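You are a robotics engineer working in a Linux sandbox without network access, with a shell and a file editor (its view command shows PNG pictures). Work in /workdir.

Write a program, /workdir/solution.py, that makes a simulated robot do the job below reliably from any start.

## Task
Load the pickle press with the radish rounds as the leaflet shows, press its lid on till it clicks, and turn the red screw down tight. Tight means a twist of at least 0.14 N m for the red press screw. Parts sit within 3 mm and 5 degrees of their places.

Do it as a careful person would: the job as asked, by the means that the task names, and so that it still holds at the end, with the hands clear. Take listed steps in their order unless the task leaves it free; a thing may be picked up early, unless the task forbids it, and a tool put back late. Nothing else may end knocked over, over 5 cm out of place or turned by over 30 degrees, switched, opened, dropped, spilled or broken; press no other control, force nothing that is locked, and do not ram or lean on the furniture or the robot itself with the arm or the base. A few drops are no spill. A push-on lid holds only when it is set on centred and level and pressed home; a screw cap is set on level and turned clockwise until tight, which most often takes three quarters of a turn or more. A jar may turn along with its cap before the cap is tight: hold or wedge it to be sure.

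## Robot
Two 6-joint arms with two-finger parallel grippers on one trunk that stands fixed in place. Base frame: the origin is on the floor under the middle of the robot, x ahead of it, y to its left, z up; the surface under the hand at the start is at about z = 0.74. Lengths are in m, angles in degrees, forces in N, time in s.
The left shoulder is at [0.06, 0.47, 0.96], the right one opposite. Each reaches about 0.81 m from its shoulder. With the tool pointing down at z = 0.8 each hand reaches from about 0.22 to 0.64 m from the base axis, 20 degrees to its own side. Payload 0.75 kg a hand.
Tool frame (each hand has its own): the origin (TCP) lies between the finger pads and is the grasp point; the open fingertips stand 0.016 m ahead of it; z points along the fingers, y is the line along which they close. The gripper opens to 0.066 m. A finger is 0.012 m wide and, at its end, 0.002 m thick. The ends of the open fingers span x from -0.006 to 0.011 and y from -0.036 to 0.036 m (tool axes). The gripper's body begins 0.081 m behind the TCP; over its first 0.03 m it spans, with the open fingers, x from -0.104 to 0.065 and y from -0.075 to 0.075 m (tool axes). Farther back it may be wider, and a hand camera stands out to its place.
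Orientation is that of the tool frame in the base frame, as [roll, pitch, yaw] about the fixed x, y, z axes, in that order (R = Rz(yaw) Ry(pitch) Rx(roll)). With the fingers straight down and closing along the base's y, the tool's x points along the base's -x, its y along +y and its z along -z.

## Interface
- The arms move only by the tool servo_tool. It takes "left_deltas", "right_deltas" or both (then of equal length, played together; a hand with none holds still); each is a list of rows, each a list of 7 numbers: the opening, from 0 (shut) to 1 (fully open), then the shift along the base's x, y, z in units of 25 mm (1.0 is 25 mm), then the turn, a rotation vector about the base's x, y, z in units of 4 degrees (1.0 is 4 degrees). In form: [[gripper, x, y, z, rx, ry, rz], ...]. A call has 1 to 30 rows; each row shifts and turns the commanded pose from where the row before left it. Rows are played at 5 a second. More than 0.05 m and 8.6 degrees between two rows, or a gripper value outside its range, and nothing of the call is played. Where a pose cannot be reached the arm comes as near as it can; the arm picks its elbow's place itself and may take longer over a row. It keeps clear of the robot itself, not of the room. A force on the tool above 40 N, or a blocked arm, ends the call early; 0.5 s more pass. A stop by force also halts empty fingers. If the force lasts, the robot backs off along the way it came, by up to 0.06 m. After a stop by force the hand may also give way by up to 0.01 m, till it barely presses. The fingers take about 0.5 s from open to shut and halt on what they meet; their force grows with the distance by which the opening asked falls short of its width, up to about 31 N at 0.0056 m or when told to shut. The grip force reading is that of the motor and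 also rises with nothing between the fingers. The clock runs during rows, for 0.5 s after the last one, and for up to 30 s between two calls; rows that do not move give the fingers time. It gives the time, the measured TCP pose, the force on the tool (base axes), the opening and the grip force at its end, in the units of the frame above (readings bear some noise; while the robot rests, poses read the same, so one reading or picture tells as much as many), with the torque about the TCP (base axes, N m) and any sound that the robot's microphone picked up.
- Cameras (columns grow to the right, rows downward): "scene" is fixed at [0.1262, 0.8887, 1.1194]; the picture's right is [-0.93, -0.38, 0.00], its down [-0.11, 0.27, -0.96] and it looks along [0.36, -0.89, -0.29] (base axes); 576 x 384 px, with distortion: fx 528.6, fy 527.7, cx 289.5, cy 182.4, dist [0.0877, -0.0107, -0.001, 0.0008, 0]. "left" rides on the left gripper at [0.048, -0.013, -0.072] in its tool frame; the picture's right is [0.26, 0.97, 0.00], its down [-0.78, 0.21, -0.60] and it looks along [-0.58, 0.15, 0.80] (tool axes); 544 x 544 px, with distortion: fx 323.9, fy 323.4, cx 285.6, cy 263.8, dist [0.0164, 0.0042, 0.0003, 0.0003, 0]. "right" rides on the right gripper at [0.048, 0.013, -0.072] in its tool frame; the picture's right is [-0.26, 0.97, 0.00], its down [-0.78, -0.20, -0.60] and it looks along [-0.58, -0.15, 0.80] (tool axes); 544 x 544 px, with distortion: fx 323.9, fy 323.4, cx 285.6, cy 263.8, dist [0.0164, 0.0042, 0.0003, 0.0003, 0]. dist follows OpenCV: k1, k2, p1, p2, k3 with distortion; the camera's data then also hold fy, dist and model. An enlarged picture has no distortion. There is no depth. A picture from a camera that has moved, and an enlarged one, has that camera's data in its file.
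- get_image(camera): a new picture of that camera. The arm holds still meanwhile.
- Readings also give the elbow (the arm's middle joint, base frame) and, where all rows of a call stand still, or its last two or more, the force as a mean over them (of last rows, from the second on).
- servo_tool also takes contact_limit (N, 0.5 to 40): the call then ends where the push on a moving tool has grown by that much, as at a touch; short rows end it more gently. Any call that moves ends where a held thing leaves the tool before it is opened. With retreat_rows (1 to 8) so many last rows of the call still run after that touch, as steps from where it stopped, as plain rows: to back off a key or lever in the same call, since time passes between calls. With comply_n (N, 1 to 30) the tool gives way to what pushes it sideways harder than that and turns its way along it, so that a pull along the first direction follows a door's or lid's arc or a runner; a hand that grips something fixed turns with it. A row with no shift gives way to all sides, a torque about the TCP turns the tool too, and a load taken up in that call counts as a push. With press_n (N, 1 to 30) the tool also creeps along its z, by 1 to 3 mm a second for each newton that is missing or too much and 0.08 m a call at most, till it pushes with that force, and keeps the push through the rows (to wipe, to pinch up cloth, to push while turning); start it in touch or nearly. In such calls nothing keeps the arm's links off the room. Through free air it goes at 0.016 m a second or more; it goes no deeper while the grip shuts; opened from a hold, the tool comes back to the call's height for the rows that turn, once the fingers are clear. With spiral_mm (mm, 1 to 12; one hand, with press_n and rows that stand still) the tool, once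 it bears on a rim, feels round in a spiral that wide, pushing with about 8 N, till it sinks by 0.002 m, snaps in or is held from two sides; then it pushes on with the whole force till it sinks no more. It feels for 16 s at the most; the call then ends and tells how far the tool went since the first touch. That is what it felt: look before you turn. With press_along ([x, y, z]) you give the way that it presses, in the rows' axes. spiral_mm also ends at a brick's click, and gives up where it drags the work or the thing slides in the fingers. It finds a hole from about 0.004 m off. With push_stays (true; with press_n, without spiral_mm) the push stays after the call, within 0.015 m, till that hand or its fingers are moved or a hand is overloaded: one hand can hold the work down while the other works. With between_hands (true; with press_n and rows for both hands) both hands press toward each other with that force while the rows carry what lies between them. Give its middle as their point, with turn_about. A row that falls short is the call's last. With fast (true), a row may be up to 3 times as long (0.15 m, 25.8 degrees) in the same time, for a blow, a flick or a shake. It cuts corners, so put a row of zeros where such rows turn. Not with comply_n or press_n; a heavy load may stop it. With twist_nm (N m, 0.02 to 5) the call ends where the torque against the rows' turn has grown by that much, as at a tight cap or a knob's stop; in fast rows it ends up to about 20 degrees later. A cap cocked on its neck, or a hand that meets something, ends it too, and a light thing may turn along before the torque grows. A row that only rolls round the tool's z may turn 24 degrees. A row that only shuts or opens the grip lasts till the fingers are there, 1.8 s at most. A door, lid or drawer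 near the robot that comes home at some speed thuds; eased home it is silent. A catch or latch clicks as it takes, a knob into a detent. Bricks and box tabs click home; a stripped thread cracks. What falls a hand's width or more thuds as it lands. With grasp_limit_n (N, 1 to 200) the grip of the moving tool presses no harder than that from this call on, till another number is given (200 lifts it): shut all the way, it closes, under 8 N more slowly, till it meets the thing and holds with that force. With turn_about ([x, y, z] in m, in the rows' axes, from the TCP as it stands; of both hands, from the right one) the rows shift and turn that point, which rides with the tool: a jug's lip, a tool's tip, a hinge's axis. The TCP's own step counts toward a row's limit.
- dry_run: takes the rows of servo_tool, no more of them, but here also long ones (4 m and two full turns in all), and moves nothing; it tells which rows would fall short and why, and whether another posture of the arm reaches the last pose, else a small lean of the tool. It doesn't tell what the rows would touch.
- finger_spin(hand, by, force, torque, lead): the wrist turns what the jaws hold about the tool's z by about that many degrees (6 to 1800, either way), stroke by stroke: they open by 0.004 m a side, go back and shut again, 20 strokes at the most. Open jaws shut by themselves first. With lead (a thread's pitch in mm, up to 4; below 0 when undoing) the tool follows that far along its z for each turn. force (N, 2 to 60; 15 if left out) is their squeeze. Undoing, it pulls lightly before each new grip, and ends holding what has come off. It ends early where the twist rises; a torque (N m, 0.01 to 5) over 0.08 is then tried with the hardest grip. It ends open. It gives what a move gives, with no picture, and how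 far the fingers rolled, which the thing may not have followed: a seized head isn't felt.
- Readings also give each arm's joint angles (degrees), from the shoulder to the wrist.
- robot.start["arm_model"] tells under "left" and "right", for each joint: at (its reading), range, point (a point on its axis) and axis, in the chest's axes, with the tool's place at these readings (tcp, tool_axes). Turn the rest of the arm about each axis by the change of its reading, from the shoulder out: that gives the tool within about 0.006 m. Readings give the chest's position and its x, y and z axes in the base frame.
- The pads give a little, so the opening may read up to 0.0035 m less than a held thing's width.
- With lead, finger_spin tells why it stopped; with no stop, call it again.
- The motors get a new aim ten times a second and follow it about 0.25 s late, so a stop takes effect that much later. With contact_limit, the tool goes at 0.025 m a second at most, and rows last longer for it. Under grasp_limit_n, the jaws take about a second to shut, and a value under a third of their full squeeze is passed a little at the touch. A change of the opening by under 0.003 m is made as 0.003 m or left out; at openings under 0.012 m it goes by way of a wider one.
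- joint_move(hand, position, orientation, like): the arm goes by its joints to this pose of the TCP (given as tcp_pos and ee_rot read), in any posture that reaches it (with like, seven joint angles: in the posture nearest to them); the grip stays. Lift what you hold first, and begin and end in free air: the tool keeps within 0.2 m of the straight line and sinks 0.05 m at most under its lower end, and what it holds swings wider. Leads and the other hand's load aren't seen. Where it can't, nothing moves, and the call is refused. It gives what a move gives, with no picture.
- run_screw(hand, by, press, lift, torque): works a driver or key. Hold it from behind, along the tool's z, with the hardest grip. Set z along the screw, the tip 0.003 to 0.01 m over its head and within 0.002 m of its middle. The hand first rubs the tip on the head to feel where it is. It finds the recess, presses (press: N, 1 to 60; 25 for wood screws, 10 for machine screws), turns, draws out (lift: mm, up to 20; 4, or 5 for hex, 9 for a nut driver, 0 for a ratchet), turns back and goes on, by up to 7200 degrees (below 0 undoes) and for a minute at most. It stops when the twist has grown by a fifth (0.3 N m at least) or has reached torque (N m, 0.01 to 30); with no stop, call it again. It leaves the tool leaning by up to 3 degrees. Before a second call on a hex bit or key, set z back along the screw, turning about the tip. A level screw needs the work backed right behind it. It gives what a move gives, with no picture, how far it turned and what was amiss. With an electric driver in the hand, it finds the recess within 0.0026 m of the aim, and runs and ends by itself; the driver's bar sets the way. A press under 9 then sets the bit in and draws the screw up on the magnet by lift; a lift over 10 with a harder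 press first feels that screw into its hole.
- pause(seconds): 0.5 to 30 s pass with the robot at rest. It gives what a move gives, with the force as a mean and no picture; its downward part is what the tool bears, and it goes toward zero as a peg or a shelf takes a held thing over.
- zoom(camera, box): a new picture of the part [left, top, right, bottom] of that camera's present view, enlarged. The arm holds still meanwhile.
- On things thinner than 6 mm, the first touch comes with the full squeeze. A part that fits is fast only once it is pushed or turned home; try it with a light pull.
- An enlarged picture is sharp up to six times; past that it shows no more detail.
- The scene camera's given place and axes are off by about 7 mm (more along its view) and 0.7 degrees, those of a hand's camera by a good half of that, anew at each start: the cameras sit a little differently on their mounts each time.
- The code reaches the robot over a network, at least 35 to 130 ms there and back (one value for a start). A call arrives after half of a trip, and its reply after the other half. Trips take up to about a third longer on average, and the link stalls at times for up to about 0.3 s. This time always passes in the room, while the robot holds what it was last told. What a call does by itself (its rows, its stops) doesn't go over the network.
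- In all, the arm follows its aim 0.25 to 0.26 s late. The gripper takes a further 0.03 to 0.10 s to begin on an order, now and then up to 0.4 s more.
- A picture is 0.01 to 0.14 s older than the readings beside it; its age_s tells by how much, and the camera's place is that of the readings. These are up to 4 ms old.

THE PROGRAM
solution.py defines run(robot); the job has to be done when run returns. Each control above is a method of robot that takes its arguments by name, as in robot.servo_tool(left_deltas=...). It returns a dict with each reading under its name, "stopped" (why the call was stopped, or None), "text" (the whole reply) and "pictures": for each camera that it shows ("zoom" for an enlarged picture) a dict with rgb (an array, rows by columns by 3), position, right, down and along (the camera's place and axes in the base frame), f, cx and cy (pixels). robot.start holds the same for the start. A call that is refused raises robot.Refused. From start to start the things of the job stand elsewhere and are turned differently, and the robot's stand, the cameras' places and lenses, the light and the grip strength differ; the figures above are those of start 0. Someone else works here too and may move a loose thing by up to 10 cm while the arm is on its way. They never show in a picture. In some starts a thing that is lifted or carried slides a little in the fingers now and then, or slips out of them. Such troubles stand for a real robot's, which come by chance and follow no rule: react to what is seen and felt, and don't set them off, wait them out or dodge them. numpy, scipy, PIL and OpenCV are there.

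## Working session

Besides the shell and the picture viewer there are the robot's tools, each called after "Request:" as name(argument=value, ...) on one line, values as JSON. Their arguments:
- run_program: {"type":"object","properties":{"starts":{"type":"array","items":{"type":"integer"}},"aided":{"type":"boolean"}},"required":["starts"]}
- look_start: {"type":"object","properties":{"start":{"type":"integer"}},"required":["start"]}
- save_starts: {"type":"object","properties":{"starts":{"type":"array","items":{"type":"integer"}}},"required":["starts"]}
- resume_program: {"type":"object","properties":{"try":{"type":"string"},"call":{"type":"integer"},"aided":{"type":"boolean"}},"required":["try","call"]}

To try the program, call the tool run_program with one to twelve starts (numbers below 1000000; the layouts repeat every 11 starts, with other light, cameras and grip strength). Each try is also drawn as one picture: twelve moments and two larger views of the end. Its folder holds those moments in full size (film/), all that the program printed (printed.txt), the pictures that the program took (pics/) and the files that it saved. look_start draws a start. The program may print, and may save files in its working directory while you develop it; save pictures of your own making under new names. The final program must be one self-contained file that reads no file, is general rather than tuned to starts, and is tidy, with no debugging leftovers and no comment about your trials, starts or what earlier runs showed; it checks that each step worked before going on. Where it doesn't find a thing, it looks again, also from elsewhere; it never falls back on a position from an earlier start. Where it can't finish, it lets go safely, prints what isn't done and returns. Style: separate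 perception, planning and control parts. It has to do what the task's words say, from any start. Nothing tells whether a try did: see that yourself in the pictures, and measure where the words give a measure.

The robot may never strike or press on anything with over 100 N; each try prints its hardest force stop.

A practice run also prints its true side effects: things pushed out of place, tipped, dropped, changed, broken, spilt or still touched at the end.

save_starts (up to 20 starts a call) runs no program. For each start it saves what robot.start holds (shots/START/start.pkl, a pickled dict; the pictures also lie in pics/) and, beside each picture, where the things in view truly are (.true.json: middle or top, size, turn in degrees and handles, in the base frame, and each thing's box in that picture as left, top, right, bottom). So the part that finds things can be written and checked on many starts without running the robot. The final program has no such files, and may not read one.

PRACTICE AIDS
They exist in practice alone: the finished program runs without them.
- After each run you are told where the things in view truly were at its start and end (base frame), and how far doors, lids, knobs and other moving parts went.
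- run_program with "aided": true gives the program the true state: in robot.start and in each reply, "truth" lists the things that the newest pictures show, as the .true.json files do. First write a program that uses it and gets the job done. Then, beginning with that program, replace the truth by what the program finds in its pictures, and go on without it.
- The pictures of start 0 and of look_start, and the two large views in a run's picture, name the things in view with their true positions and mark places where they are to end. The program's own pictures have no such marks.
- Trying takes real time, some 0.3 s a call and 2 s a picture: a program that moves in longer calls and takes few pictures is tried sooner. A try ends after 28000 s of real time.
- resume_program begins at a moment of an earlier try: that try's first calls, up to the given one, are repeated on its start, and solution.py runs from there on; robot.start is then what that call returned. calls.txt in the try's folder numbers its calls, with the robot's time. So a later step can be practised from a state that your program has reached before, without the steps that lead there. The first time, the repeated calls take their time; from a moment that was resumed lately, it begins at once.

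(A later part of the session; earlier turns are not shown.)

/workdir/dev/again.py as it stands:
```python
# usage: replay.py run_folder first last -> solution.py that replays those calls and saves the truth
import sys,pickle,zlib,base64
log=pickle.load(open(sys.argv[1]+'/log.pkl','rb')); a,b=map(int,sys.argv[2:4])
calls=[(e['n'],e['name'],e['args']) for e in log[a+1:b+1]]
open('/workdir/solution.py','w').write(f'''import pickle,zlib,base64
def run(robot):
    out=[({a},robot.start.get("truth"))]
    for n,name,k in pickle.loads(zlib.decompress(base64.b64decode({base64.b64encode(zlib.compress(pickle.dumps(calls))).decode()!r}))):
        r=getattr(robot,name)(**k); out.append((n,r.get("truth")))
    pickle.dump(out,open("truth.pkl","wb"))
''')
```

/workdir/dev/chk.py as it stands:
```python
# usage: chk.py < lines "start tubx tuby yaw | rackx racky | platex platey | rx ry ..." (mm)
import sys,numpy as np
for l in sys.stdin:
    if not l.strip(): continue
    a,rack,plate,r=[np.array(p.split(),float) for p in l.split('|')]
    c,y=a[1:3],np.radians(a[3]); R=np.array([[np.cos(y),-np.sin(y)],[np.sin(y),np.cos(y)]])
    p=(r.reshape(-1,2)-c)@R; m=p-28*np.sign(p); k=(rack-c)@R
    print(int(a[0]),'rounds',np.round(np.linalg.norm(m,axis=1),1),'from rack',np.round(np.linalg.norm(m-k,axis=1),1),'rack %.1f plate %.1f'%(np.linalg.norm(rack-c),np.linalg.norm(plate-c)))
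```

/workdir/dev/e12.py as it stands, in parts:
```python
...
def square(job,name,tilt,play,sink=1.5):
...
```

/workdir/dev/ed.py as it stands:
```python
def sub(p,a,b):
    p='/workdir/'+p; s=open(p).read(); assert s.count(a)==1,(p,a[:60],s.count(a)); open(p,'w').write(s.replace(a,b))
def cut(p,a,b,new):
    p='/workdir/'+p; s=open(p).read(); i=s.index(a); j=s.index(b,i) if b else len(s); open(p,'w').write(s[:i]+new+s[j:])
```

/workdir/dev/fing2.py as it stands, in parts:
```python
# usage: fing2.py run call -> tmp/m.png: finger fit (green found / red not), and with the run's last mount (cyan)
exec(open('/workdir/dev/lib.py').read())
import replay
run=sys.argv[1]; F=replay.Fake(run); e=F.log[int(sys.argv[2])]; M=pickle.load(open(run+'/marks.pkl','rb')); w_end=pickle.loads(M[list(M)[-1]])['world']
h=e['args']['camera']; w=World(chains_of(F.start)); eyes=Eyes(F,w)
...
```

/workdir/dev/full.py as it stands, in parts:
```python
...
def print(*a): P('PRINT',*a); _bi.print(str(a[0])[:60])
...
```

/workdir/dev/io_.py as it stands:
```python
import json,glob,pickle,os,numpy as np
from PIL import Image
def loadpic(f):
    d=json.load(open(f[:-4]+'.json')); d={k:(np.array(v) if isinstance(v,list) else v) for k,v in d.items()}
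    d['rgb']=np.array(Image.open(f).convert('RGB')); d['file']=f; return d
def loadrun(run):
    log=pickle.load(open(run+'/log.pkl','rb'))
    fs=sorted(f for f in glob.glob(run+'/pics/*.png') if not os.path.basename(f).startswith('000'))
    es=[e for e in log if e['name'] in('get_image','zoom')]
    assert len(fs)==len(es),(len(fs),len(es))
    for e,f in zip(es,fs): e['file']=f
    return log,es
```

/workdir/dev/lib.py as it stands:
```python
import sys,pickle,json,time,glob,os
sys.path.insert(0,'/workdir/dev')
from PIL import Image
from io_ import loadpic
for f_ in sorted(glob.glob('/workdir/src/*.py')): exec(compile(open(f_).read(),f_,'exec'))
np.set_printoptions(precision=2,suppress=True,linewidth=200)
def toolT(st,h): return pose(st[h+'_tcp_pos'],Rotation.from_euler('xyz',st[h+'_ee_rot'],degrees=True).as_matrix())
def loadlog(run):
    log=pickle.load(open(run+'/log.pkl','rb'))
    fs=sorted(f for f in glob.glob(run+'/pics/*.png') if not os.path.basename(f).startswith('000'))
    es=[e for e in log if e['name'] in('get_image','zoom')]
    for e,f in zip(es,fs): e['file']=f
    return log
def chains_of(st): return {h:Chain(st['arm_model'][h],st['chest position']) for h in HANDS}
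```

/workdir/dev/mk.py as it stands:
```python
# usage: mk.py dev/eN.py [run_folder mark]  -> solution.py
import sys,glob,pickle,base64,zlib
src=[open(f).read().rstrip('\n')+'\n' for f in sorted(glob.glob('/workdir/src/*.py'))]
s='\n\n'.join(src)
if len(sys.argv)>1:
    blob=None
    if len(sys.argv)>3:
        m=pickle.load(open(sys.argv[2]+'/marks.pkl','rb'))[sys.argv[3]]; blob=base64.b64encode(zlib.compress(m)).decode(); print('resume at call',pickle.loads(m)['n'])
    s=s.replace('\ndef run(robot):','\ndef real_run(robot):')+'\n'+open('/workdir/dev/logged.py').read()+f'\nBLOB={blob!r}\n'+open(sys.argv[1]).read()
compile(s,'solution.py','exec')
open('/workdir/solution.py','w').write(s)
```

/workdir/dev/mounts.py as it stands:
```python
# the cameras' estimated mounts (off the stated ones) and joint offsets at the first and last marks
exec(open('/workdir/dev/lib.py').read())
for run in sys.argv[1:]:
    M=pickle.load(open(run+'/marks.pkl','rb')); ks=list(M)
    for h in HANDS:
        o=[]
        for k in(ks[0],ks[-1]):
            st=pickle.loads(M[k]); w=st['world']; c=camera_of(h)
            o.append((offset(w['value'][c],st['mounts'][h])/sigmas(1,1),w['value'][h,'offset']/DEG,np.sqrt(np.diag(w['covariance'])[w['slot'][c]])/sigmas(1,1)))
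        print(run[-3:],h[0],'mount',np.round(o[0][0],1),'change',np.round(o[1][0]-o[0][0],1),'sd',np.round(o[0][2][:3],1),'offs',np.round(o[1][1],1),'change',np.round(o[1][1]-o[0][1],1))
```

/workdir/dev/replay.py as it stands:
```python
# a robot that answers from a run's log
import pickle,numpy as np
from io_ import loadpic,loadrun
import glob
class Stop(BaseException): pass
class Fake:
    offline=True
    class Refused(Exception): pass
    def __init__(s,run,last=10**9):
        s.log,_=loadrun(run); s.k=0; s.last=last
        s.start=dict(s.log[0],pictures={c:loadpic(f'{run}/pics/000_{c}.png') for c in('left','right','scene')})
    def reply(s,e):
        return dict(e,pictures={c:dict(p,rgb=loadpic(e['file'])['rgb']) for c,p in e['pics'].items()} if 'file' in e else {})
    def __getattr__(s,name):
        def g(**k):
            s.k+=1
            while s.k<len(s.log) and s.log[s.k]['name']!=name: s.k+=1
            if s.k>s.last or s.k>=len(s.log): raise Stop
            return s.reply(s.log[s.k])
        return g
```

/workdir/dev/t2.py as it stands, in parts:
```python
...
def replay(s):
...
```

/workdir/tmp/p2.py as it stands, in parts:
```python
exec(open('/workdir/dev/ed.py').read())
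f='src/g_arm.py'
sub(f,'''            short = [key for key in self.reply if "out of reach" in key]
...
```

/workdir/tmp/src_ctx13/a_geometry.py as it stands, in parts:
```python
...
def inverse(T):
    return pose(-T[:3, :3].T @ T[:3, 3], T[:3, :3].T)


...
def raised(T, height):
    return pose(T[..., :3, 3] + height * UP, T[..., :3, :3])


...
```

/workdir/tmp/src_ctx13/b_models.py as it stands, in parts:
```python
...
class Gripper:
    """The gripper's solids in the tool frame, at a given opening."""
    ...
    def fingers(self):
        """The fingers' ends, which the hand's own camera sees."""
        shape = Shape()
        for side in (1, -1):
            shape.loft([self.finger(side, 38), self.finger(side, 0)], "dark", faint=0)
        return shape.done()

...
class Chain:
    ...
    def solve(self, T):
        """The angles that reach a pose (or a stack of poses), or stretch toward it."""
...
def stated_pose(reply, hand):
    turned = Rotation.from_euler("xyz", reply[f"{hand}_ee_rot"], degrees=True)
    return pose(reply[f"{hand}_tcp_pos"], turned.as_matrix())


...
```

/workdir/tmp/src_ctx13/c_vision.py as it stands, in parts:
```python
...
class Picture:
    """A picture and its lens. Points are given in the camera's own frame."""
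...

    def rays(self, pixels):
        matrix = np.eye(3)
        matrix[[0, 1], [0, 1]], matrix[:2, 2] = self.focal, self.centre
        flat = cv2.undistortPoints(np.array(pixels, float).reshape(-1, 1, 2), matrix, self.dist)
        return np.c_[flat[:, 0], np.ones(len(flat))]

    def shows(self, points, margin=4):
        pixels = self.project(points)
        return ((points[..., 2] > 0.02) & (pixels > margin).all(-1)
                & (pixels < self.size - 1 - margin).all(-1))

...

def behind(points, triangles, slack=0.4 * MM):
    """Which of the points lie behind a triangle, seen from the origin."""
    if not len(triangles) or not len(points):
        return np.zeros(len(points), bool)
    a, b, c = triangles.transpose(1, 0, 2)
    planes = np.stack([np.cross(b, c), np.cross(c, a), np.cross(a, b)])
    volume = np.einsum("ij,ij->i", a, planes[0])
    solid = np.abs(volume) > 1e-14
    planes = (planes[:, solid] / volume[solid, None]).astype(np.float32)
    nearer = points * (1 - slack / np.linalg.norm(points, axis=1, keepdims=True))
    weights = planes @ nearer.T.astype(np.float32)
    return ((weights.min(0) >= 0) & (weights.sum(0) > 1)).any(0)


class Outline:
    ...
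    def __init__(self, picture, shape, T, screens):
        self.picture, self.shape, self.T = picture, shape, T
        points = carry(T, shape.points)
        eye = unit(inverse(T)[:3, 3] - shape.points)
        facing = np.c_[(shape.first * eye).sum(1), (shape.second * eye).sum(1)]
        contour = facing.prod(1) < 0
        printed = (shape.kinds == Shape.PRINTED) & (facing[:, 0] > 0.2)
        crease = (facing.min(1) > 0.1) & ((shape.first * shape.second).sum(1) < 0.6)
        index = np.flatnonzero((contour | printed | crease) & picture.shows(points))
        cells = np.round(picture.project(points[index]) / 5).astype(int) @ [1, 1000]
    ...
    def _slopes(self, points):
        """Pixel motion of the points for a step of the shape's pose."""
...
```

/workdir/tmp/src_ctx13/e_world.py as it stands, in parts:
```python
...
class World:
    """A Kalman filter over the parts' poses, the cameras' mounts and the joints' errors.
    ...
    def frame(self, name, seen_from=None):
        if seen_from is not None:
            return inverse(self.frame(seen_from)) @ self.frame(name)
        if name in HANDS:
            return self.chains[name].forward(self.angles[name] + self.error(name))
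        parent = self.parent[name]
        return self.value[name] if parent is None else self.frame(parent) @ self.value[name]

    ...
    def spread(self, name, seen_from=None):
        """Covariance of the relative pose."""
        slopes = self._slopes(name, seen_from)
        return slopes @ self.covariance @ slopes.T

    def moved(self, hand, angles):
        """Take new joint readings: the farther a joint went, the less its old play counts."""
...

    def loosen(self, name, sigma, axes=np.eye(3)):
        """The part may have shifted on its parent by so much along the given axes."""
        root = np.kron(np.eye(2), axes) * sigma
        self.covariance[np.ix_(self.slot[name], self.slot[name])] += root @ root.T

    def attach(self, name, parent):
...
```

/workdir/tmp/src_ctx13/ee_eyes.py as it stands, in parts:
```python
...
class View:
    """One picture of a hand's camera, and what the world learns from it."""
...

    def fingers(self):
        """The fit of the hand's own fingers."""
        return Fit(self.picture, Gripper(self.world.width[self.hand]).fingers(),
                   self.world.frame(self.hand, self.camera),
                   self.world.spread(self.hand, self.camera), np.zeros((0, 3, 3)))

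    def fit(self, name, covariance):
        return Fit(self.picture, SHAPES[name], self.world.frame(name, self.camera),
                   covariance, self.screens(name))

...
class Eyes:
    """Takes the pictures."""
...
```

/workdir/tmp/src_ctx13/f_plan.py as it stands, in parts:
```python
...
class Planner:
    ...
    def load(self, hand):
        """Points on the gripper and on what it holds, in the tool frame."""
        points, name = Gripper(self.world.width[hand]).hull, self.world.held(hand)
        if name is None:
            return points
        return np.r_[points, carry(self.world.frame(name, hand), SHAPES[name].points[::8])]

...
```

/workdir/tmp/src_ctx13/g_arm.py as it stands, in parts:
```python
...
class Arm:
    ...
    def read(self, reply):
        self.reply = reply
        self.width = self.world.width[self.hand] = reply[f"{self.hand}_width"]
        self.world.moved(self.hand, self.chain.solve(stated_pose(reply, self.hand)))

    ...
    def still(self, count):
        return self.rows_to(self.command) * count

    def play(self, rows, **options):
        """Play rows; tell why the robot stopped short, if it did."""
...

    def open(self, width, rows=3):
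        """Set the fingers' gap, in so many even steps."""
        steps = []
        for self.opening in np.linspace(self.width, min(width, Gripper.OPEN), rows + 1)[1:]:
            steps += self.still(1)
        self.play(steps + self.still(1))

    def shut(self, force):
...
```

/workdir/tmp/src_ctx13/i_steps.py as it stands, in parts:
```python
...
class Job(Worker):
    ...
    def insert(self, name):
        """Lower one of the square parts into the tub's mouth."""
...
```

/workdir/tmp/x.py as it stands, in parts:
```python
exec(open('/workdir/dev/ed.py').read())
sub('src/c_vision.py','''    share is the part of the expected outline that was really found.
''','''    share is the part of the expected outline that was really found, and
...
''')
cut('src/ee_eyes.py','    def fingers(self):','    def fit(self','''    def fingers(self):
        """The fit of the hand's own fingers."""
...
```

View /workdir/tmp/m.png

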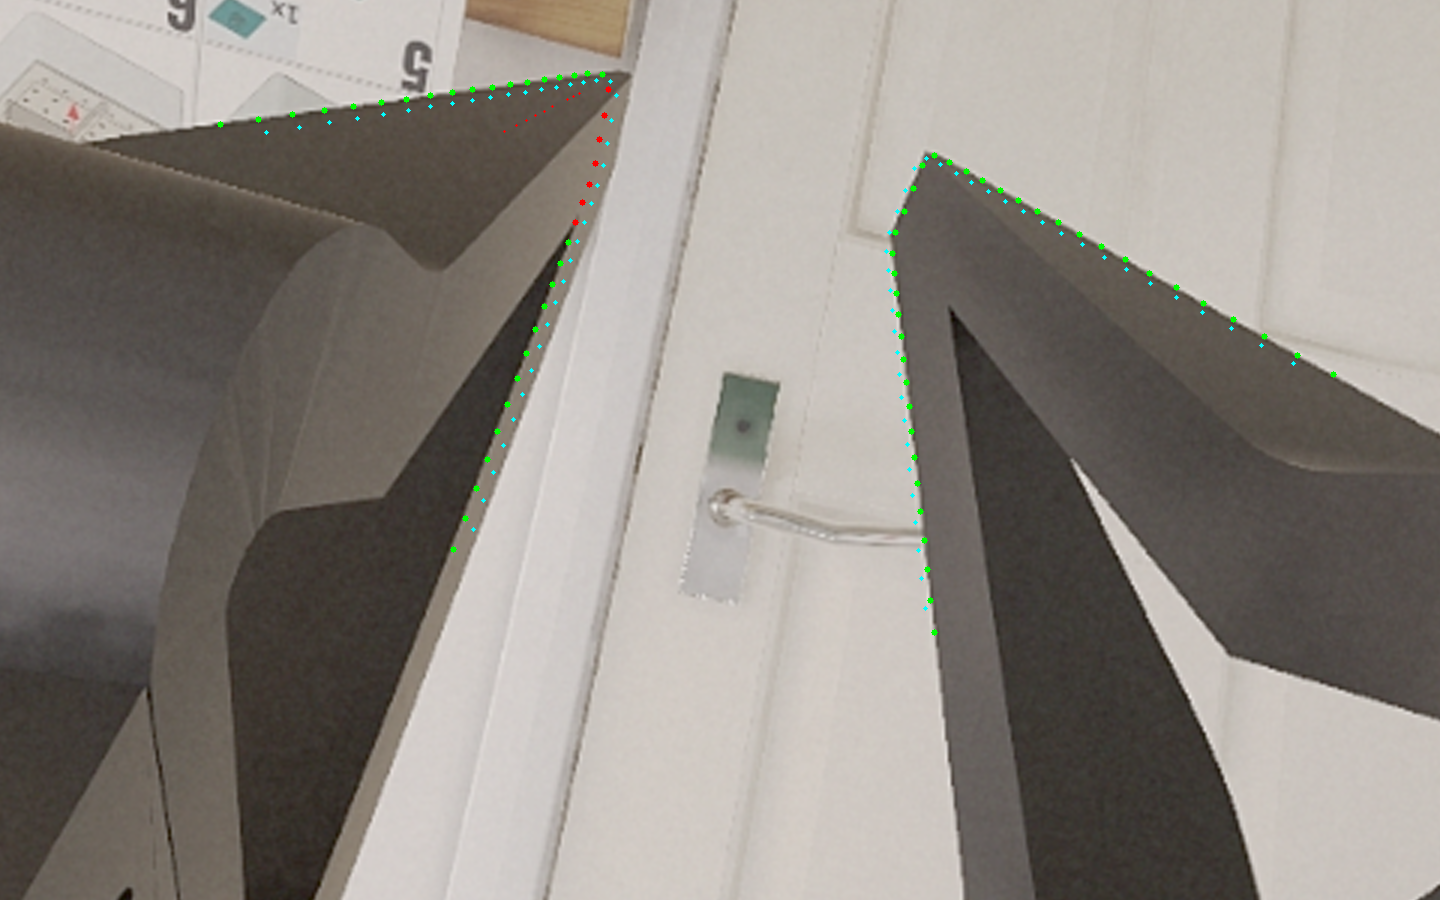

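```bash
cd /workdir && export OMP_NUM_THREADS=1; cat > dev/fing3.py <<'E'
# multi-start finger fits against the mount at the run's end
exec(open('/workdir/dev/lib.py').read())
import replay
rows=[]
for run in sys.argv[1:]:
    try:
        M=pickle.load(open(run+'/marks.pkl','rb')); F=replay.Fake(run)
        if not M or F.log[1]['n']!=1: continue
    except Exception as e: continue
    w_end=pickle.loads(M[list(M)[-1]])['world']; seen=set()
    for e in [e for e in F.log[:12] if e['name']=='get_image']:
        h=e['args']['camera']; last=[x for x in F.log[:e['n']] if h+'_width' in x][-1]
        if h in seen or abs(last[h+'_width']-.03)>.003: continue
        seen.add(h); w=World(chains_of(F.start)); eyes=Eyes(F,w)
        for s in HANDS: w.width[s]=last[s+'_width']; w.moved(s,w.chains[s].solve(stated_pose(last,s)))
        v=View(w,h,Picture(F.reply(e)['pictures'][h])); T=w.frame(h,v.camera); S=w.spread(h,v.camera); r=[]
        for z in (0,-3,3,-6,6,-9,9):
            f=Fit(v.picture,Gripper(w.width[h]).fingers(),raised(T,z*MM),S,np.zeros((0,3,3)))
            r.append((f.clarity,np.linalg.norm((f.T-inverse(w_end['value'][v.camera]))[:3,3])/MM,f.T[2,3]/MM))
        rows.append((run[5:8]+run[-4:]+h[0],np.array(r)))
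pickle.dump(rows,open('tmp/fing3.pkl','wb'))
for n,r in rows:
    b=r[r[:,0].argmax()]
    if r[0,0]<.9 or abs(b[2]-r[0,2])>.6 or b[1]>2: print(n,'first %.2f %.1f  best %.2f %.1f'%(*r[0,:2],*b[:2]),np.round(r[:,0],2),np.round(r[:,2]-b[2],1))
print(len(rows),'first',np.percentile([r[0,1] for n,r in rows],[50,90,100]),'best',np.percentile([r[r[:,0].argmax(),1] for n,r in rows],[50,90,100]))
E
time python3 dev/fing3.py runs/03[0-9]_* runs/04[0-9]_* runs/05[0-9]_* runs/06[01]_*
```

```text
030t110r first 0.84 0.3  best 0.84 0.3 [0.84 0.84 0.84 0.84 0.84 0.84 0.84] [0.  0.  0.  0.  0.1 0.  0.1]
030t111r first 0.84 0.3  best 0.84 0.3 [0.84 0.84 0.84 0.84 0.84 0.84 0.84] [ 0.  0.  0. -0.  0. -0.  0.]
030t112r first 0.77 2.2  best 0.78 2.2 [0.77 0.77 0.77 0.78 0.77 0.78 0.77] [ 0.  -0.   0.1  0.   0.1 -0.   0.1]
030t113r first 0.82 0.1  best 0.82 0.1 [0.82 0.82 0.82 0.82 0.82 0.82 0.82] [-0.  -0.  -0.  -0.1  0.  -0.1  0. ]
030t114r first 0.85 0.8  best 0.86 0.8 [0.85 0.85 0.85 0.85 0.85 0.85 0.86] [-0.  -0.  -0.  -0.1 -0.  -0.1  0. ]
030t115r first 0.84 0.6  best 0.84 0.6 [0.84 0.84 0.84 0.84 0.84 0.84 0.84] [ 0.  0.  0. -0.  0. -0.  0.]
030t116r first 0.84 0.4  best 0.84 0.4 [0.84 0.84 0.84 0.84 0.84 0.84 0.84] [ 0. -0.  0. -0.  0. -0.  0.]
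030t117r first 0.88 0.7  best 0.88 0.7 [0.88 0.88 0.88 0.88 0.88 0.88 0.88] [0.  0.  0.1 0.  0.1 0.  0.1]
030t118r first 0.82 0.6  best 0.82 0.6 [0.82 0.82 0.82 0.82 0.82 0.82 0.82] [-0.  -0.1 -0.  -0.1 -0.  -0.1  0. ]
033t126r first 0.88 0.3  best 0.88 0.3 [0.88 0.88 0.88 0.88 0.88 0.88 0.88] [-0. -0. -0. -0.  0. -0.  0.]
035t124r first 0.80 0.5  best 0.80 0.5 [0.8 0.8 0.8 0.8 0.8 0.8 0.8] [0.  0.  0.1 0.  0.1 0.  0.1]
035t126r first 0.88 0.4  best 0.88 0.4 [0.88 0.88 0.88 0.88 0.88 0.88 0.88] [-0.  -0.  -0.  -0.   0.  -0.1  0. ]
036t135r first 0.83 0.1  best 0.83 0.1 [0.83 0.83 0.83 0.83 0.83 0.83 0.83] [0.  0.  0.  0.  0.1 0.  0.1]
037t136r first 0.88 0.0  best 0.88 0.1 [0.88 0.88 0.88 0.88 0.88 0.88 0.88] [0. 0. 0. 0. 0. 0. 0.]
037t137r first 0.78 1.2  best 0.78 1.2 [0.78 0.78 0.78 0.77 0.78 0.78 0.77] [0.  0.  0.  0.  0.1 0.  0.1]
038t138r first 0.75 1.3  best 0.75 1.3 [0.75 0.75 0.74 0.75 0.44 0.75 0.72] [ 0.   0.   0.1  0.  -5.6  0.   0.1]
038t139r first 0.80 0.5  best 0.80 0.5 [0.8 0.8 0.8 0.8 0.8 0.8 0.8] [ 0. -0.  0. -0.  0. -0.  0.]
038t140r first 0.75 0.4  best 0.75 0.5 [0.75 0.75 0.75 0.75 0.75 0.75 0.75] [0.  0.  0.1 0.  0.1 0.  0.1]
038t141l first 0.87 1.4  best 0.87 1.4 [0.87 0.87 0.87 0.87 0.87 0.87 0.87] [ 0.   0.   0.  -0.   0.  -0.   0.1]
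038t141r first 0.89 0.1  best 0.89 0.1 [0.89 0.89 0.89 0.89 0.89 0.89 0.89] [-0. -0. -0. -0. -0. -0.  0.]
038t142r first 0.83 0.3  best 0.83 0.3 [0.83 0.83 0.83 0.83 0.83 0.83 0.83] [0.  0.  0.1 0.  0.1 0.  0.1]
038t143r first 0.89 0.1  best 0.89 0.1 [0.89 0.89 0.89 0.89 0.89 0.89 0.89] [0.  0.  0.  0.  0.  0.  0.1]
038t144l first 0.82 1.0  best 0.86 2.0 [0.82 0.85 0.86 0.82 0.83 0.82 0.85] [-2.8  0.   0.  -2.7  0.3 -2.9  0.1]
038t144r first 0.87 0.3  best 0.87 0.3 [0.87 0.87 0.7  0.87 0.87 0.87 0.87] [  0.    0.  -10.9   0.    0.    0.    0. ]
038t145r first 0.83 0.8  best 0.84 0.8 [0.83 0.83 0.83 0.84 0.83 0.84 0.83] [ 0.   0.   0.   0.   0.1 -0.   0.1]
038t146l first 0.89 0.1  best 0.89 0.1 [0.89 0.89 0.89 0.89 0.89 0.89 0.89] [ 0. -0.  0. -0.  0. -0.  0.]
038t146r first 0.75 0.1  best 0.76 0.1 [0.75 0.75 0.75 0.75 0.75 0.75 0.76] [-0.  -0.1 -0.  -0.1 -0.  -0.1  0. ]
038t147r first 0.86 0.4  best 0.86 0.4 [0.86 0.86 0.86 0.86 0.86 0.86 0.86] [-0.  -0.  -0.  -0.1 -0.  -0.1  0. ]
038t148r first 0.85 0.8  best 0.85 0.8 [0.85 0.84 0.85 0.84 0.85 0.84 0.85] [-0.  -0.  -0.  -0.1  0.  -0.1  0. ]
039t150l first 0.89 0.0  best 0.89 0.0 [0.89 0.89 0.89 0.89 0.89 0.89 0.89] [-0. -0.  0. -0.  0. -0.  0.]
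039t150r first 0.84 0.9  best 0.84 0.9 [0.84 0.84 0.84 0.84 0.84 0.84 0.84] [0.  0.  0.  0.  0.1 0.  0.1]
039t151r first 0.76 0.5  best 0.77 0.5 [0.76 0.76 0.77 0.77 0.77 0.72 0.77] [ 0.  -0.   0.  -0.   0.  -3.9  0. ]
040t151r first 0.76 1.0  best 0.77 0.9 [0.76 0.76 0.76 0.72 0.77 0.72 0.77] [-0.  -0.1 -0.  -3.9 -0.  -4.   0. ]
040t152l first 0.90 0.7  best 0.90 0.7 [0.9 0.9 0.9 0.9 0.9 0.9 0.9] [-0.  -0.  -0.  -0.   0.  -0.1  0. ]
040t152r first 0.84 0.2  best 0.84 0.2 [0.84 0.84 0.84 0.84 0.84 0.84 0.84] [ 0.  0.  0. -0.  0. -0.  0.]
040t153r first 0.78 0.4  best 0.78 0.4 [0.78 0.78 0.78 0.78 0.78 0.78 0.78] [ 0.   0.   0.  -0.   0.  -0.   0.1]
040t154l first 0.89 1.2  best 0.89 1.2 [0.89 0.89 0.89 0.89 0.89 0.8  0.89] [ 0.  -0.   0.  -0.   0.  -6.9  0. ]
040t154r first 0.81 0.1  best 0.81 0.1 [0.81 0.81 0.81 0.81 0.81 0.81 0.81] [ 0.  0.  0.  0.  0. -0.  0.]
040t155r first 0.87 0.4  best 0.87 0.4 [0.87 0.87 0.87 0.87 0.87 0.87 0.87] [-0. -0.  0. -0.  0. -0.  0.]
040t156r first 0.83 0.3  best 0.83 0.4 [0.83 0.83 0.83 0.83 0.83 0.83 0.83] [ 0.   0.   0.   0.   0.1 -0.   0.1]
040t157r first 0.82 0.6  best 0.82 0.6 [0.82 0.82 0.82 0.82 0.82 0.82 0.82] [ 0. -0.  0. -0.  0. -0.  0.]
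040t158r first 0.84 0.5  best 0.84 0.6 [0.84 0.84 0.84 0.84 0.84 0.84 0.7 ] [  0.    0.    0.   -0.    0.   -0.  -10.1]
040t159r first 0.77 0.7  best 0.77 0.8 [0.77 0.77 0.77 0.77 0.77 0.77 0.77] [ 0.   0.   0.  -0.   0.  -0.   0.1]
040t160r first 0.87 0.4  best 0.87 0.4 [0.87 0.87 0.87 0.87 0.87 0.87 0.87] [-0.  -0.  -0.  -0.   0.  -0.1  0. ]
040t161r first 0.85 0.2  best 0.85 0.2 [0.85 0.85 0.85 0.85 0.85 0.85 0.85] [0. 0. 0. 0. 0. 0. 0.]
041t162l first 0.90 0.0  best 0.90 0.0 [0.9 0.9 0.9 0.9 0.9 0.9 0.9] [-0. -0.  0. -0.  0. -0.  0.]
041t162r first 0.82 0.0  best 0.82 0.0 [0.82 0.82 0.82 0.82 0.82 0.82 0.82] [0.  0.  0.1 0.  0.1 0.  0.1]
041t164r first 0.75 0.1  best 0.75 0.1 [0.75 0.74 0.75 0.74 0.75 0.74 0.75] [-0.  -6.8 -0.  -6.8  0.  -6.8  0. ]
041t167r first 0.87 0.0  best 0.87 0.0 [0.87 0.87 0.87 0.87 0.87 0.87 0.87] [-0.  -0.  -0.  -0.1 -0.  -0.1  0. ]
042t162l first 0.90 0.0  best 0.90 0.0 [0.9 0.9 0.9 0.9 0.9 0.9 0.9] [ 0.   0.   0.   0.   0.  -0.   0.1]
042t162r first 0.82 0.0  best 0.83 0.0 [0.82 0.82 0.82 0.82 0.82 0.83 0.82] [0.1 0.  0.1 0.  0.1 0.  0.1]
042t164r first 0.75 0.1  best 0.75 0.1 [0.75 0.75 0.75 0.74 0.75 0.74 0.75] [ 0.  -0.   0.  -6.8  0.  -6.8  0.1]
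042t167r first 0.88 0.0  best 0.88 0.0 [0.88 0.88 0.88 0.88 0.88 0.88 0.88] [-0. -0. -0. -0.  0. -0.  0.]
043t163l first 0.89 1.9  best 0.89 1.9 [0.89 0.89 0.89 0.89 0.89 0.89 0.89] [ 0.   0.   0.  -0.   0.  -0.   0.1]
043t163r first 0.87 0.8  best 0.87 0.8 [0.87 0.87 0.87 0.87 0.87 0.87 0.87] [-0.  -0.  -0.  -0.1 -0.  -0.1  0. ]
043t165r first 0.81 0.5  best 0.81 0.5 [0.81 0.81 0.81 0.81 0.81 0.81 0.81] [-0. -0.  0. -0.  0. -0.  0.]
043t166r first 0.81 0.9  best 0.81 0.9 [0.81 0.81 0.81 0.81 0.81 0.81 0.81] [ 0.   0.   0.   0.   0.  -0.   0.1]
043t168r first 0.78 1.3  best 0.78 1.3 [0.78 0.78 0.78 0.78 0.78 0.78 0.78] [-0. -0.  0. -0.  0. -0.  0.]
045t170r first 0.77 1.4  best 0.77 1.4 [0.77 0.77 0.77 0.77 0.77 0.77 0.77] [0.1 0.  0.1 0.  0.1 0.  0.1]
045t181r first 0.81 0.4  best 0.81 0.3 [0.81 0.81 0.81 0.81 0.81 0.81 0.81] [-0.  -0.1  0.  -0.1  0.  -0.1  0. ]
045t192r first 0.82 1.3  best 0.82 1.3 [0.82 0.82 0.82 0.82 0.82 0.82 0.82] [-0.  -0.1 -0.  -0.1  0.  -0.1  0. ]
048t153r first 0.78 0.4  best 0.78 0.4 [0.78 0.78 0.78 0.78 0.78 0.78 0.78] [ 0.   0.   0.   0.   0.1 -0.   0.1]
048t159r first 0.79 0.5  best 0.79 0.6 [0.79 0.79 0.79 0.79 0.79 0.79 0.79] [0.  0.  0.1 0.  0.1 0.  0.1]
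050t154r first 0.81 0.1  best 0.81 0.1 [0.81 0.81 0.81 0.81 0.81 0.81 0.81] [0.  0.  0.  0.  0.1 0.  0.1]
050t159r first 0.77 0.6  best 0.77 0.6 [0.77 0.77 0.77 0.77 0.77 0.77 0.77] [ 0.   0.   0.  -0.   0.  -0.   0.1]
051t152l first 0.90 0.7  best 0.90 0.7 [0.9 0.9 0.9 0.9 0.9 0.9 0.9] [-0.  -0.  -0.  -0.   0.  -0.1  0. ]
051t152r first 0.84 0.2  best 0.84 0.2 [0.84 0.84 0.84 0.84 0.84 0.84 0.84] [ 0.  0.  0. -0.  0. -0.  0.]
051t159r first 0.77 0.7  best 0.77 0.7 [0.77 0.77 0.77 0.77 0.77 0.77 0.77] [ 0.   0.   0.  -0.   0.  -0.   0.1]
052t220r first 0.79 0.0  best 0.79 0.0 [0.79 0.79 0.79 0.79 0.79 0.79 0.79] [0.  0.  0.1 0.  0.1 0.  0.1]
052t221r first 0.84 0.8  best 0.84 0.8 [0.84 0.84 0.84 0.84 0.84 0.84 0.84] [ 0.   0.   0.   0.   0.  -0.   0.1]
052t222r first 0.78 1.0  best 0.78 1.0 [0.78 0.78 0.78 0.78 0.78 0.78 0.78] [ 0.   0.   0.   0.   0.1 -0.   0.1]
052t223r first 0.74 0.1  best 0.74 0.1 [0.74 0.74 0.74 0.74 0.74 0.74 0.74] [-0.1 -0.1 -0.  -0.1 -0.  -0.1  0. ]
052t224r first 0.89 0.6  best 0.89 0.6 [0.89 0.89 0.89 0.89 0.89 0.89 0.89] [0. 0. 0. 0. 0. 0. 0.]
052t225r first 0.83 1.1  best 0.84 1.2 [0.83 0.77 0.83 0.83 0.83 0.84 0.83] [ 0.  -5.8  0.1  0.   0.1  0.   0.1]
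052t226r first 0.84 0.9  best 0.84 0.9 [0.84 0.84 0.84 0.84 0.83 0.84 0.83] [ 0. -0.  0. -0.  0. -0.  0.]
052t227r first 0.88 1.0  best 0.88 1.0 [0.88 0.88 0.88 0.88 0.88 0.88 0.88] [-0.  -0.1 -0.  -0.1  0.  -0.1  0. ]
052t228r first 0.82 0.3  best 0.82 0.2 [0.82 0.82 0.82 0.82 0.82 0.82 0.82] [-0.  -0.  -0.  -0.1 -0.  -0.1  0. ]
052t230r first 0.77 0.5  best 0.77 0.5 [0.77 0.77 0.77 0.77 0.77 0.72 0.77] [ 0.  -0.   0.  -0.   0.  -5.2  0.1]
055t231r first 0.80 0.2  best 0.80 0.2 [0.8 0.8 0.8 0.8 0.8 0.8 0.8] [-0.  -0.1 -0.  -0.1 -0.  -0.1  0. ]
057t233r first 0.76 4.3  best 0.79 2.0 [0.76 0.76 0.76 0.79 0.79 0.76 0.79] [-5.9 -5.9 -5.9  0.   0.1 -5.9  0.1]
057t234r first 0.81 0.1  best 0.81 0.2 [0.81 0.81 0.81 0.81 0.81 0.81 0.81] [0.  0.  0.1 0.  0.1 0.  0.1]
057t235r first 0.83 1.1  best 0.83 1.1 [0.83 0.83 0.83 0.83 0.83 0.83 0.83] [ 0.   0.   0.   0.   0.1 -0.   0.1]
057t236r first 0.78 1.4  best 0.78 1.4 [0.78 0.74 0.78 0.74 0.78 0.74 0.78] [ 0.  -5.6  0.  -5.6  0.  -5.7  0. ]
057t237r first 0.82 0.6  best 0.82 0.6 [0.82 0.82 0.82 0.82 0.82 0.82 0.82] [ 0.   0.   0.   0.   0.  -0.   0.1]
057t238r first 0.88 0.1  best 0.88 0.1 [0.88 0.88 0.88 0.88 0.88 0.88 0.88] [-0. -0.  0. -0.  0. -0.  0.]
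057t239r first 0.80 0.4  best 0.80 0.4 [0.8 0.8 0.8 0.8 0.8 0.8 0.8] [ 0.   0.   0.   0.   0.1 -0.   0.1]
057t240l first 0.89 0.8  best 0.89 0.7 [0.89 0.89 0.89 0.89 0.89 0.89 0.89] [-0.  -0.  -0.  -0.  -0.  -0.1  0. ]
057t240r first 0.85 0.4  best 0.85 0.4 [0.85 0.85 0.85 0.85 0.85 0.85 0.85] [-0.  -0.  -0.  -0.   0.  -0.1  0. ]
057t241r first 0.84 0.2  best 0.84 0.2 [0.84 0.83 0.83 0.83 0.83 0.83 0.83] [ 0. -0.  0. -0.  0. -0.  0.]
057t242r first 0.80 0.0  best 0.80 0.0 [0.8 0.8 0.8 0.8 0.8 0.8 0.8] [ 0.  0.  0. -0.  0. -0.  0.]
057t243r first 0.84 0.6  best 0.84 0.6 [0.84 0.84 0.84 0.84 0.84 0.84 0.84] [0.  0.  0.  0.  0.1 0.  0.1]
061t251l first 0.81 4.6  best 0.92 2.5 [0.81 0.92 0.92 0.92 0.92 0.92 0.92] [-6.5 -0.  -0.  -0.   0.  -0.   0. ]
061t253l first 0.90 0.7  best 0.90 0.7 [0.9 0.9 0.9 0.9 0.9 0.9 0.9] [0.  0.  0.  0.  0.1 0.  0.1]
190 first [0.43 1.14 4.58] best [0.43 1.17 2.47]
real	0m43.197s
user	0m40.397s
sys	0m0.625s
```

```bash
cd /workdir && export OMP_NUM_THREADS=1 && python3 - <<'E'
import sys; sys.path.insert(0,'dev')
from ed import *
cut('src/ee_eyes.py','    def fingers(self):','    def fit(self, name','''    def fingers(self):
        """The clearest fit of the hand's own fingers, from guesses at several depths."""
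        world, shape = self.world, Gripper(self.world.width[self.hand]).fingers()
        fits = [Fit(self.picture, shape, raised(world.frame(self.hand, self.camera), depth),
                    world.spread(self.hand, self.camera), np.zeros((0, 3, 3)))
                for depth in np.arange(-9, 10, 3) * MM]
        return max(fits, key=lambda fit: fit.clarity)

''')
E
python3 dev/mk.py && python3 - <<'E'
import ast,re,collections
s=open('/workdir/solution.py').read(); t=ast.parse(s)
load=collections.Counter(); store={}
for n in ast.walk(t):
    if isinstance(n,ast.Name):
        if isinstance(n.ctx,ast.Load): load[n.id]+=1
        else: store.setdefault(n.id,n.lineno)
    elif isinstance(n,ast.Attribute):
        if isinstance(n.ctx,ast.Load): load[n.attr]+=1
        else: store.setdefault(n.attr,n.lineno)
    elif isinstance(n,(ast.FunctionDef,ast.ClassDef)): store.setdefault(n.name,n.lineno)
print('never read',[(k,v) for k,v in store.items() if not load[k] and k!='_' and not k.startswith('__')])
for f in ast.walk(t):
    if isinstance(f,ast.FunctionDef):
        names={n.id for n in ast.walk(f) if isinstance(n,ast.Name) and isinstance(n.ctx,ast.Load)}
        un=[a.arg for a in f.args.args if a.arg not in names and a.arg!='self']+[n.id for n in ast.walk(f) if isinstance(n,ast.Name) and isinstance(n.ctx,ast.Store) and n.id not in names and n.id!='_']
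        if un: print('unused in',f.name,un)
        if f.args.defaults:
            args=[a.arg for a in f.args.args if a.arg!='self']; first=len(args)-len(f.args.defaults)
            calls=[c for c in ast.walk(t) if isinstance(c,ast.Call) and (getattr(c.func,'attr',None)==f.name or getattr(c.func,'id',None)==f.name)]
            for i,a in enumerate(args[first:],first):
                if not any(len(c.args)>i or any(k.arg in(a,None) for k in c.keywords) or any(isinstance(x,ast.Starred) for x in c.args) for c in calls): print('default never given',f.name,a)
E
grep -n "dot_index\|\.measured\|\.match\b" solution.py
```

```text
never read [('run', 2294), ('rays', 426)]
default never given behind slack
unused in spots ['score', 'score']
default never given loosen axes
default never given open rows
501:        self.dot_index, self.dots = index, dots[index]
531:            return np.zeros(0), np.zeros((0, 6)), self.dot_index
546:                self._slopes(self.dots[good]).reshape(-1, 6), self.dot_index[good])
596:            dots, dot_slopes, self.dot_index = outline.dot_offsets()
612:        self.outline, self.match, self.measured = outline, match, measured
973:        matches = [match for match in (self.match(name, *way) for way in ways) if match]
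```

```bash
cd /workdir && export OMP_NUM_THREADS=1 && python3 - <<'E'
import sys; sys.path.insert(0,'dev')
from ed import *
v='src/c_vision.py'
cut(v,'    def rays(self, pixels):','    def shows(','')
sub(v,'def behind(points, triangles, slack=0.4 * MM):','def behind(points, triangles):')
sub(v,'(1 - slack / np.linalg.norm(points','(1 - 0.4 * MM / np.linalg.norm(points')
sub(v,'self.dot_index, self.dots = index, dots[index]','self.dots = dots[index]')
sub(v,'return np.zeros(0), np.zeros((0, 6)), self.dot_index','return np.zeros(0), np.zeros((0, 6))')
sub(v,'self._slopes(self.dots[good]).reshape(-1, 6), self.dot_index[good])','self._slopes(self.dots[good]).reshape(-1, 6))')
sub(v,'dots, dot_slopes, self.dot_index = outline','dots, dot_slopes = outline')
sub(v,'self.outline, self.match, self.measured = outline, match, measured','self.outline = outline')
sub(v,'self.picture, self.shape, self.T = picture, shape, T','self.picture, self.shape, self.T = picture, shape, T')
sub('src/e_world.py','''    def loosen(self, name, sigma, axes=np.eye(3)):
        """The part may have shifted on its parent by so much along the given axes."""
        root = np.kron(np.eye(2), axes) * sigma
        self.covariance[np.ix_(self.slot[name], self.slot[name])] += root @ root.T
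''','''    def loosen(self, name, sigma):
        """The part may have shifted on its parent by so much."""
        self.covariance[self.slot[name], self.slot[name]] += np.square(sigma)
''')
sub('src/g_arm.py','''    def open(self, width, rows=3):
        """Set the fingers' gap, in so many even steps."""
        steps = []
        for self.opening in np.linspace(self.width, min(width, Gripper.OPEN), rows + 1)[1:]:
            steps += self.still(1)
        self.play(steps + self.still(1))
''','''    def open(self, width):
        """Widen the fingers' gap in three even steps."""
        rows = []
        for self.opening in np.linspace(self.width, min(width, Gripper.OPEN), 4)[1:]:
            rows += self.still(1)
        self.play(rows + self.still(1))
''')
E
grep -n "loosen(" src/*.py | grep -v "sigmas(" ; python3 dev/mk.py dev/full.py; awk 'length>100{print FILENAME": "FNR": "length}' src/*.py; grep -n "\.rays\|dot_index\|\.measured\|\.match\b" dev/full.py dev/logged.py dev/chaos.py; cat dev/chaos.py
```

```text
src/e_world.py:103:    def loosen(self, name, sigma):
src/ee_eyes.py:88:            world.loosen(name, sigma)
src/h_job.py:149:            world.loosen("tub", self.PUSHED)
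src/i_steps.py:86:        world.loosen("tub", self.PUSHED / 2)
import os as _os
_rng=np.random.default_rng(int.from_bytes(_os.urandom(4),'little'))
_todo={'rack','plate','lid','screw',*[RADISHES[k] for k in _rng.permutation(4)[:2]]}
if 'DROPS' in globals(): _todo=set(DROPS)
_play=Arm.play
def _chaos(self,rows,**o):
    name=self.world.held(self.hand)
    if name in _todo and 13<len(rows) and not o and self.pose[2,3]>0.78 and np.abs(np.sum(rows,0)[1:3]).max()>2:
        _todo.discard(name); k=int(_rng.integers(2,min(len(rows)-4,24))); w=min(self.width/Gripper.OPEN+0.12,1)
        rows=rows[:k]+[[w,*r[1:]] for r in rows[k:k+2]]+[[w]+[0]*6]*2+[[0]*7]*2
        self.read(self.robot.servo_tool(**{f'{self.hand}_deltas':rows})); self.read(self.robot.pause(seconds=1.5))
        P(_n(),'CHAOS drop',name,'at',U(self.world.frame(name,'tub'))[:3])
        self.lose_command(); self.check_load()
    return _play(self,rows,**o)
Arm.play=_chaos
_NAMES={'tub':'pickle press tub','rack':'drain rack','plate':'pressure plate','lid':'pickle press lid','radish':'radish round','screw':'red press screw'}
def _truth(s,name):
    tr=[e for e in _R[0].log if 'truth' in e]
    return [(t['centre'],t['yaw'],t['tilt']) for t in tr[-1]['truth'] if t['name']==_NAMES[kind_of(name)] and t['centre']] if tr else None
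_wrap(Worker,'relocate',after=lambda s,r,n:P(_n(),'  found',n,np.round(carry(s.world.frame(n),SHAPES[n].points.mean(0)),3),'tilt',round(tilt_of(s.world.frame(n))/DEG),'true',sorted(_truth(s,n) or [],key=lambda t:np.linalg.norm(t[0]-s.world.frame(n)[:3,3]))[:1]))
```

Request:
run_program(starts=[251,256])

```text
start 251: the program ran to its end; ended at 1085 s after 562 calls; force stops 0; side effects: none; picture: runs/065_start251/film.png
truly, at the start (base frame, m): pickle press tub middle [0.454, 0.149, 0.773], turned -90.0 degrees; drain rack middle [0.305, 0.178, 0.753], turned -85.0 degrees; pressure plate middle [0.294, 0.315, 0.751], turned -96.0 degrees; radish round middle [0.308, 0.049, 0.759], turned 173.0 degrees; radish round middle [0.382, -0.003, 0.756], turned 103.0 degrees; radish round middle [0.626, 0.146, 0.751], turned -80.0 degrees; radish round middle [0.602, 0.052, 0.751], turned -97.0 degrees; pickle press lid middle [0.448, 0.297, 0.757], turned -94.0 degrees; red press screw middle [0.506, 0.034, 0.769], turned 161.0 degrees; steel tea infuser middle [0.283, -0.08, 0.762], turned -90.0 degrees; blue guest cup middle [0.423, -0.08, 0.773], turned -90.0 degrees; tea ball middle [0.353, -0.08, 0.751], turned -90.0 degrees; radish dish middle [0.401, 0.032, 0.744], turned -92.0 degrees; wooden saucer middle [0.523, -0.08, 0.746], turned -90.0 degrees; pink napkin middle [0.367, -0.28, 0.746], its own corners [[0.253, -0.189, 0.744], [0.266, -0.433, 0.753], [0.369, -0.206, 0.745], [0.502, -0.174, 0.744]], 66% lying open; blue cup lid middle [0.62, -0.11, 0.755], turned -90.0 degrees
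truly, at the end (base frame, m): pickle press tub middle [0.457, 0.153, 0.773], turned -94.0 degrees; drain rack middle [0.457, 0.153, 0.756], turned -94.0 degrees; pressure plate middle [0.457, 0.154, 0.783], turned -94.0 degrees; radish round middle [0.43, 0.181, 0.761], turned 168.0 degrees; radish round middle [0.428, 0.127, 0.761], turned 48.0 degrees; radish round middle [0.486, 0.178, 0.761], turned -31.0 degrees; pickle press lid middle [0.457, 0.153, 0.816], turned -94.0 degrees; red press screw middle [0.457, 0.153, 0.823], turned -4.0 degrees; pink napkin middle [0.367, -0.28, 0.746], its own corners [[0.253, -0.189, 0.744], [0.266, -0.433, 0.753], [0.369, -0.206, 0.745], [0.502, -0.174, 0.744]], 66% lying open; steel tea infuser middle [0.283, -0.08, 0.762], turned -90.0 degrees; tea ball middle [0.353, -0.08, 0.751], turned -90.0 degrees; screw holder middle [0.565, 0.22, 0.755], turned -90.0 degrees; blue guest cup middle [0.423, -0.08, 0.773], turned -90.0 degrees
The press is loaded, its lid has clicked and the screw is ti

start 256: the program ran to its end; ended at 1157 s after 593 calls; force stops 0; side effects: none; picture: runs/065_start256/film.png
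truly, at the start (base frame, m): pickle press tub middle [0.449, 0.043, 0.773], turned -88.0 degrees; drain rack middle [0.298, 0.035, 0.753], turned -81.0 degrees; pressure plate middle [0.304, 0.199, 0.751], turned 167.0 degrees; radish round middle [0.273, -0.114, 0.757], turned 139.0 degrees; radish round middle [0.367, -0.078, 0.759], turned -88.0 degrees; radish round middle [0.529, -0.056, 0.759], turned 107.0 degrees; radish round middle [0.608, 0.203, 0.751], turned -8.0 degrees; pickle press lid middle [0.453, 0.193, 0.757], turned -90.0 degrees; red press screw middle [0.638, 0.069, 0.761], turned -177.0 degrees; steel tea infuser middle [0.283, -0.18, 0.762], turned -90.0 degrees; blue guest cup middle [0.423, -0.18, 0.773], turned -90.0 degrees; tea ball middle [0.353, -0.18, 0.751], turned -90.0 degrees; radish dish middle [0.401, -0.077, 0.744], turned -88.0 degrees; wooden saucer middle [0.523, -0.18, 0.746], turned -90.0 degrees; pink napkin middle [0.367, -0.38, 0.746], its own corners [[0.253, -0.289, 0.744], [0.266, -0.533, 0.753], [0.369, -0.306, 0.745], [0.502, -0.274, 0.744]], 66% lying open; blue cup lid middle [0.62, -0.21, 0.755], turned -90.0 degrees
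truly, at the end (base frame, m): pickle press tub middle [0.446, 0.034, 0.773], turned -92.0 degrees; drain rack middle [0.447, 0.033, 0.756], turned -92.0 degrees; pressure plate middle [0.448, 0.033, 0.783], turned 88.0 degrees; radish round middle [0.474, 0.061, 0.761], turned -109.0 degrees; radish round middle [0.42, 0.063, 0.761], turned 42.0 degrees; radish round middle [0.418, 0.006, 0.761], turned 43.0 degrees; pickle press lid middle [0.446, 0.034, 0.816], turned -92.0 degrees; red press screw middle [0.446, 0.034, 0.823], turned 43.0 degrees; pink napkin middle [0.367, -0.38, 0.746], its own corners [[0.253, -0.289, 0.744], [0.266, -0.533, 0.753], [0.369, -0.306, 0.745], [0.502, -0.274, 0.744]], 66% lying open; steel tea infuser middle [0.283, -0.18, 0.762], turned -90.0 degrees; tea ball middle [0.353, -0.18, 0.751], turned -90.0 degrees; blue guest cup middle [0.423, -0.18, 0.773], turned -90.0 degrees; wooden saucer middle [0.523, -0.18, 0.746], turned -90.0 degrees; radish dish middle [0.401, -0.077, 0.744], turned -88.0 degrees
The press is loaded, its lid has clicked and the screw is ti
```

```bash
cd /workdir && export OMP_NUM_THREADS=1; python3 dev/chk.py <<'E'
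251 457 153 -94 | 457 153 | 457 154 | 430 181 428 127 486 178
256 446 34 -92 | 447 33 | 448 33 | 474 61 420 63 418 6
E
cat > dev/sum.sh <<'E'
#!/bin/bash
# usage: sum.sh runs/NNN_*   one line for each logged try
for d in "$@"; do echo "== $d $(grep -c ' stroke' $d/out.txt) strokes, last: $(grep ' stroke' $d/out.txt | tail -1 | sed 's/.*\]//' | cut -c1-16) drags $(grep -c DRAG $d/out.txt) fingers $(grep FINGERS $d/out.txt | awk '{printf "%s ",$5}') maxleave $(grep LEAVE $d/out.txt | sed 's/.*} *\[//; s/\]//' | awk '{v=$2<0?-$2:$2; if(v>m)m=v}END{print m}')"; grep "PRINT" $d/out.txt | grep -v "is loaded" | cut -c1-200; done
E
chmod +x dev/sum.sh; dev/sum.sh runs/065_*; python3 dev/mounts.py runs/065_start251 | cut -c1-100; cp -r src/. tmp/src_ctx13/
```

```text
251 rounds [2.1 0.9 1.3] from rack [2.1 0.9 1.3] rack 0.0 plate 1.0
256 rounds [1.  1.  1.4] from rack [2.2 1.  0. ] rack 1.4 plate 2.2
== runs/065_start251 8 strokes, last:  0.38 -63 0.3799 drags 2 fingers 0.93 0.93  maxleave 2.6
== runs/065_start256 8 strokes, last:  0.36 -60 0.36 drags 4 fingers 0.95 0.88  maxleave 1.2
251 l mount [-4.1 -2.  -2.2  0.3  0.2 -0.2] change [0.  0.3 0.  0.1 0.1 0. ] sd [0.4 0.4 0.5] offs [
251 r mount [ 2.7  2.5  1.6 -0.2  0.1  0.1] change [ 1.  -0.1 -0.3 -0.2 -0.5 -0.1] sd [0.4 0.4 0.5] 
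```

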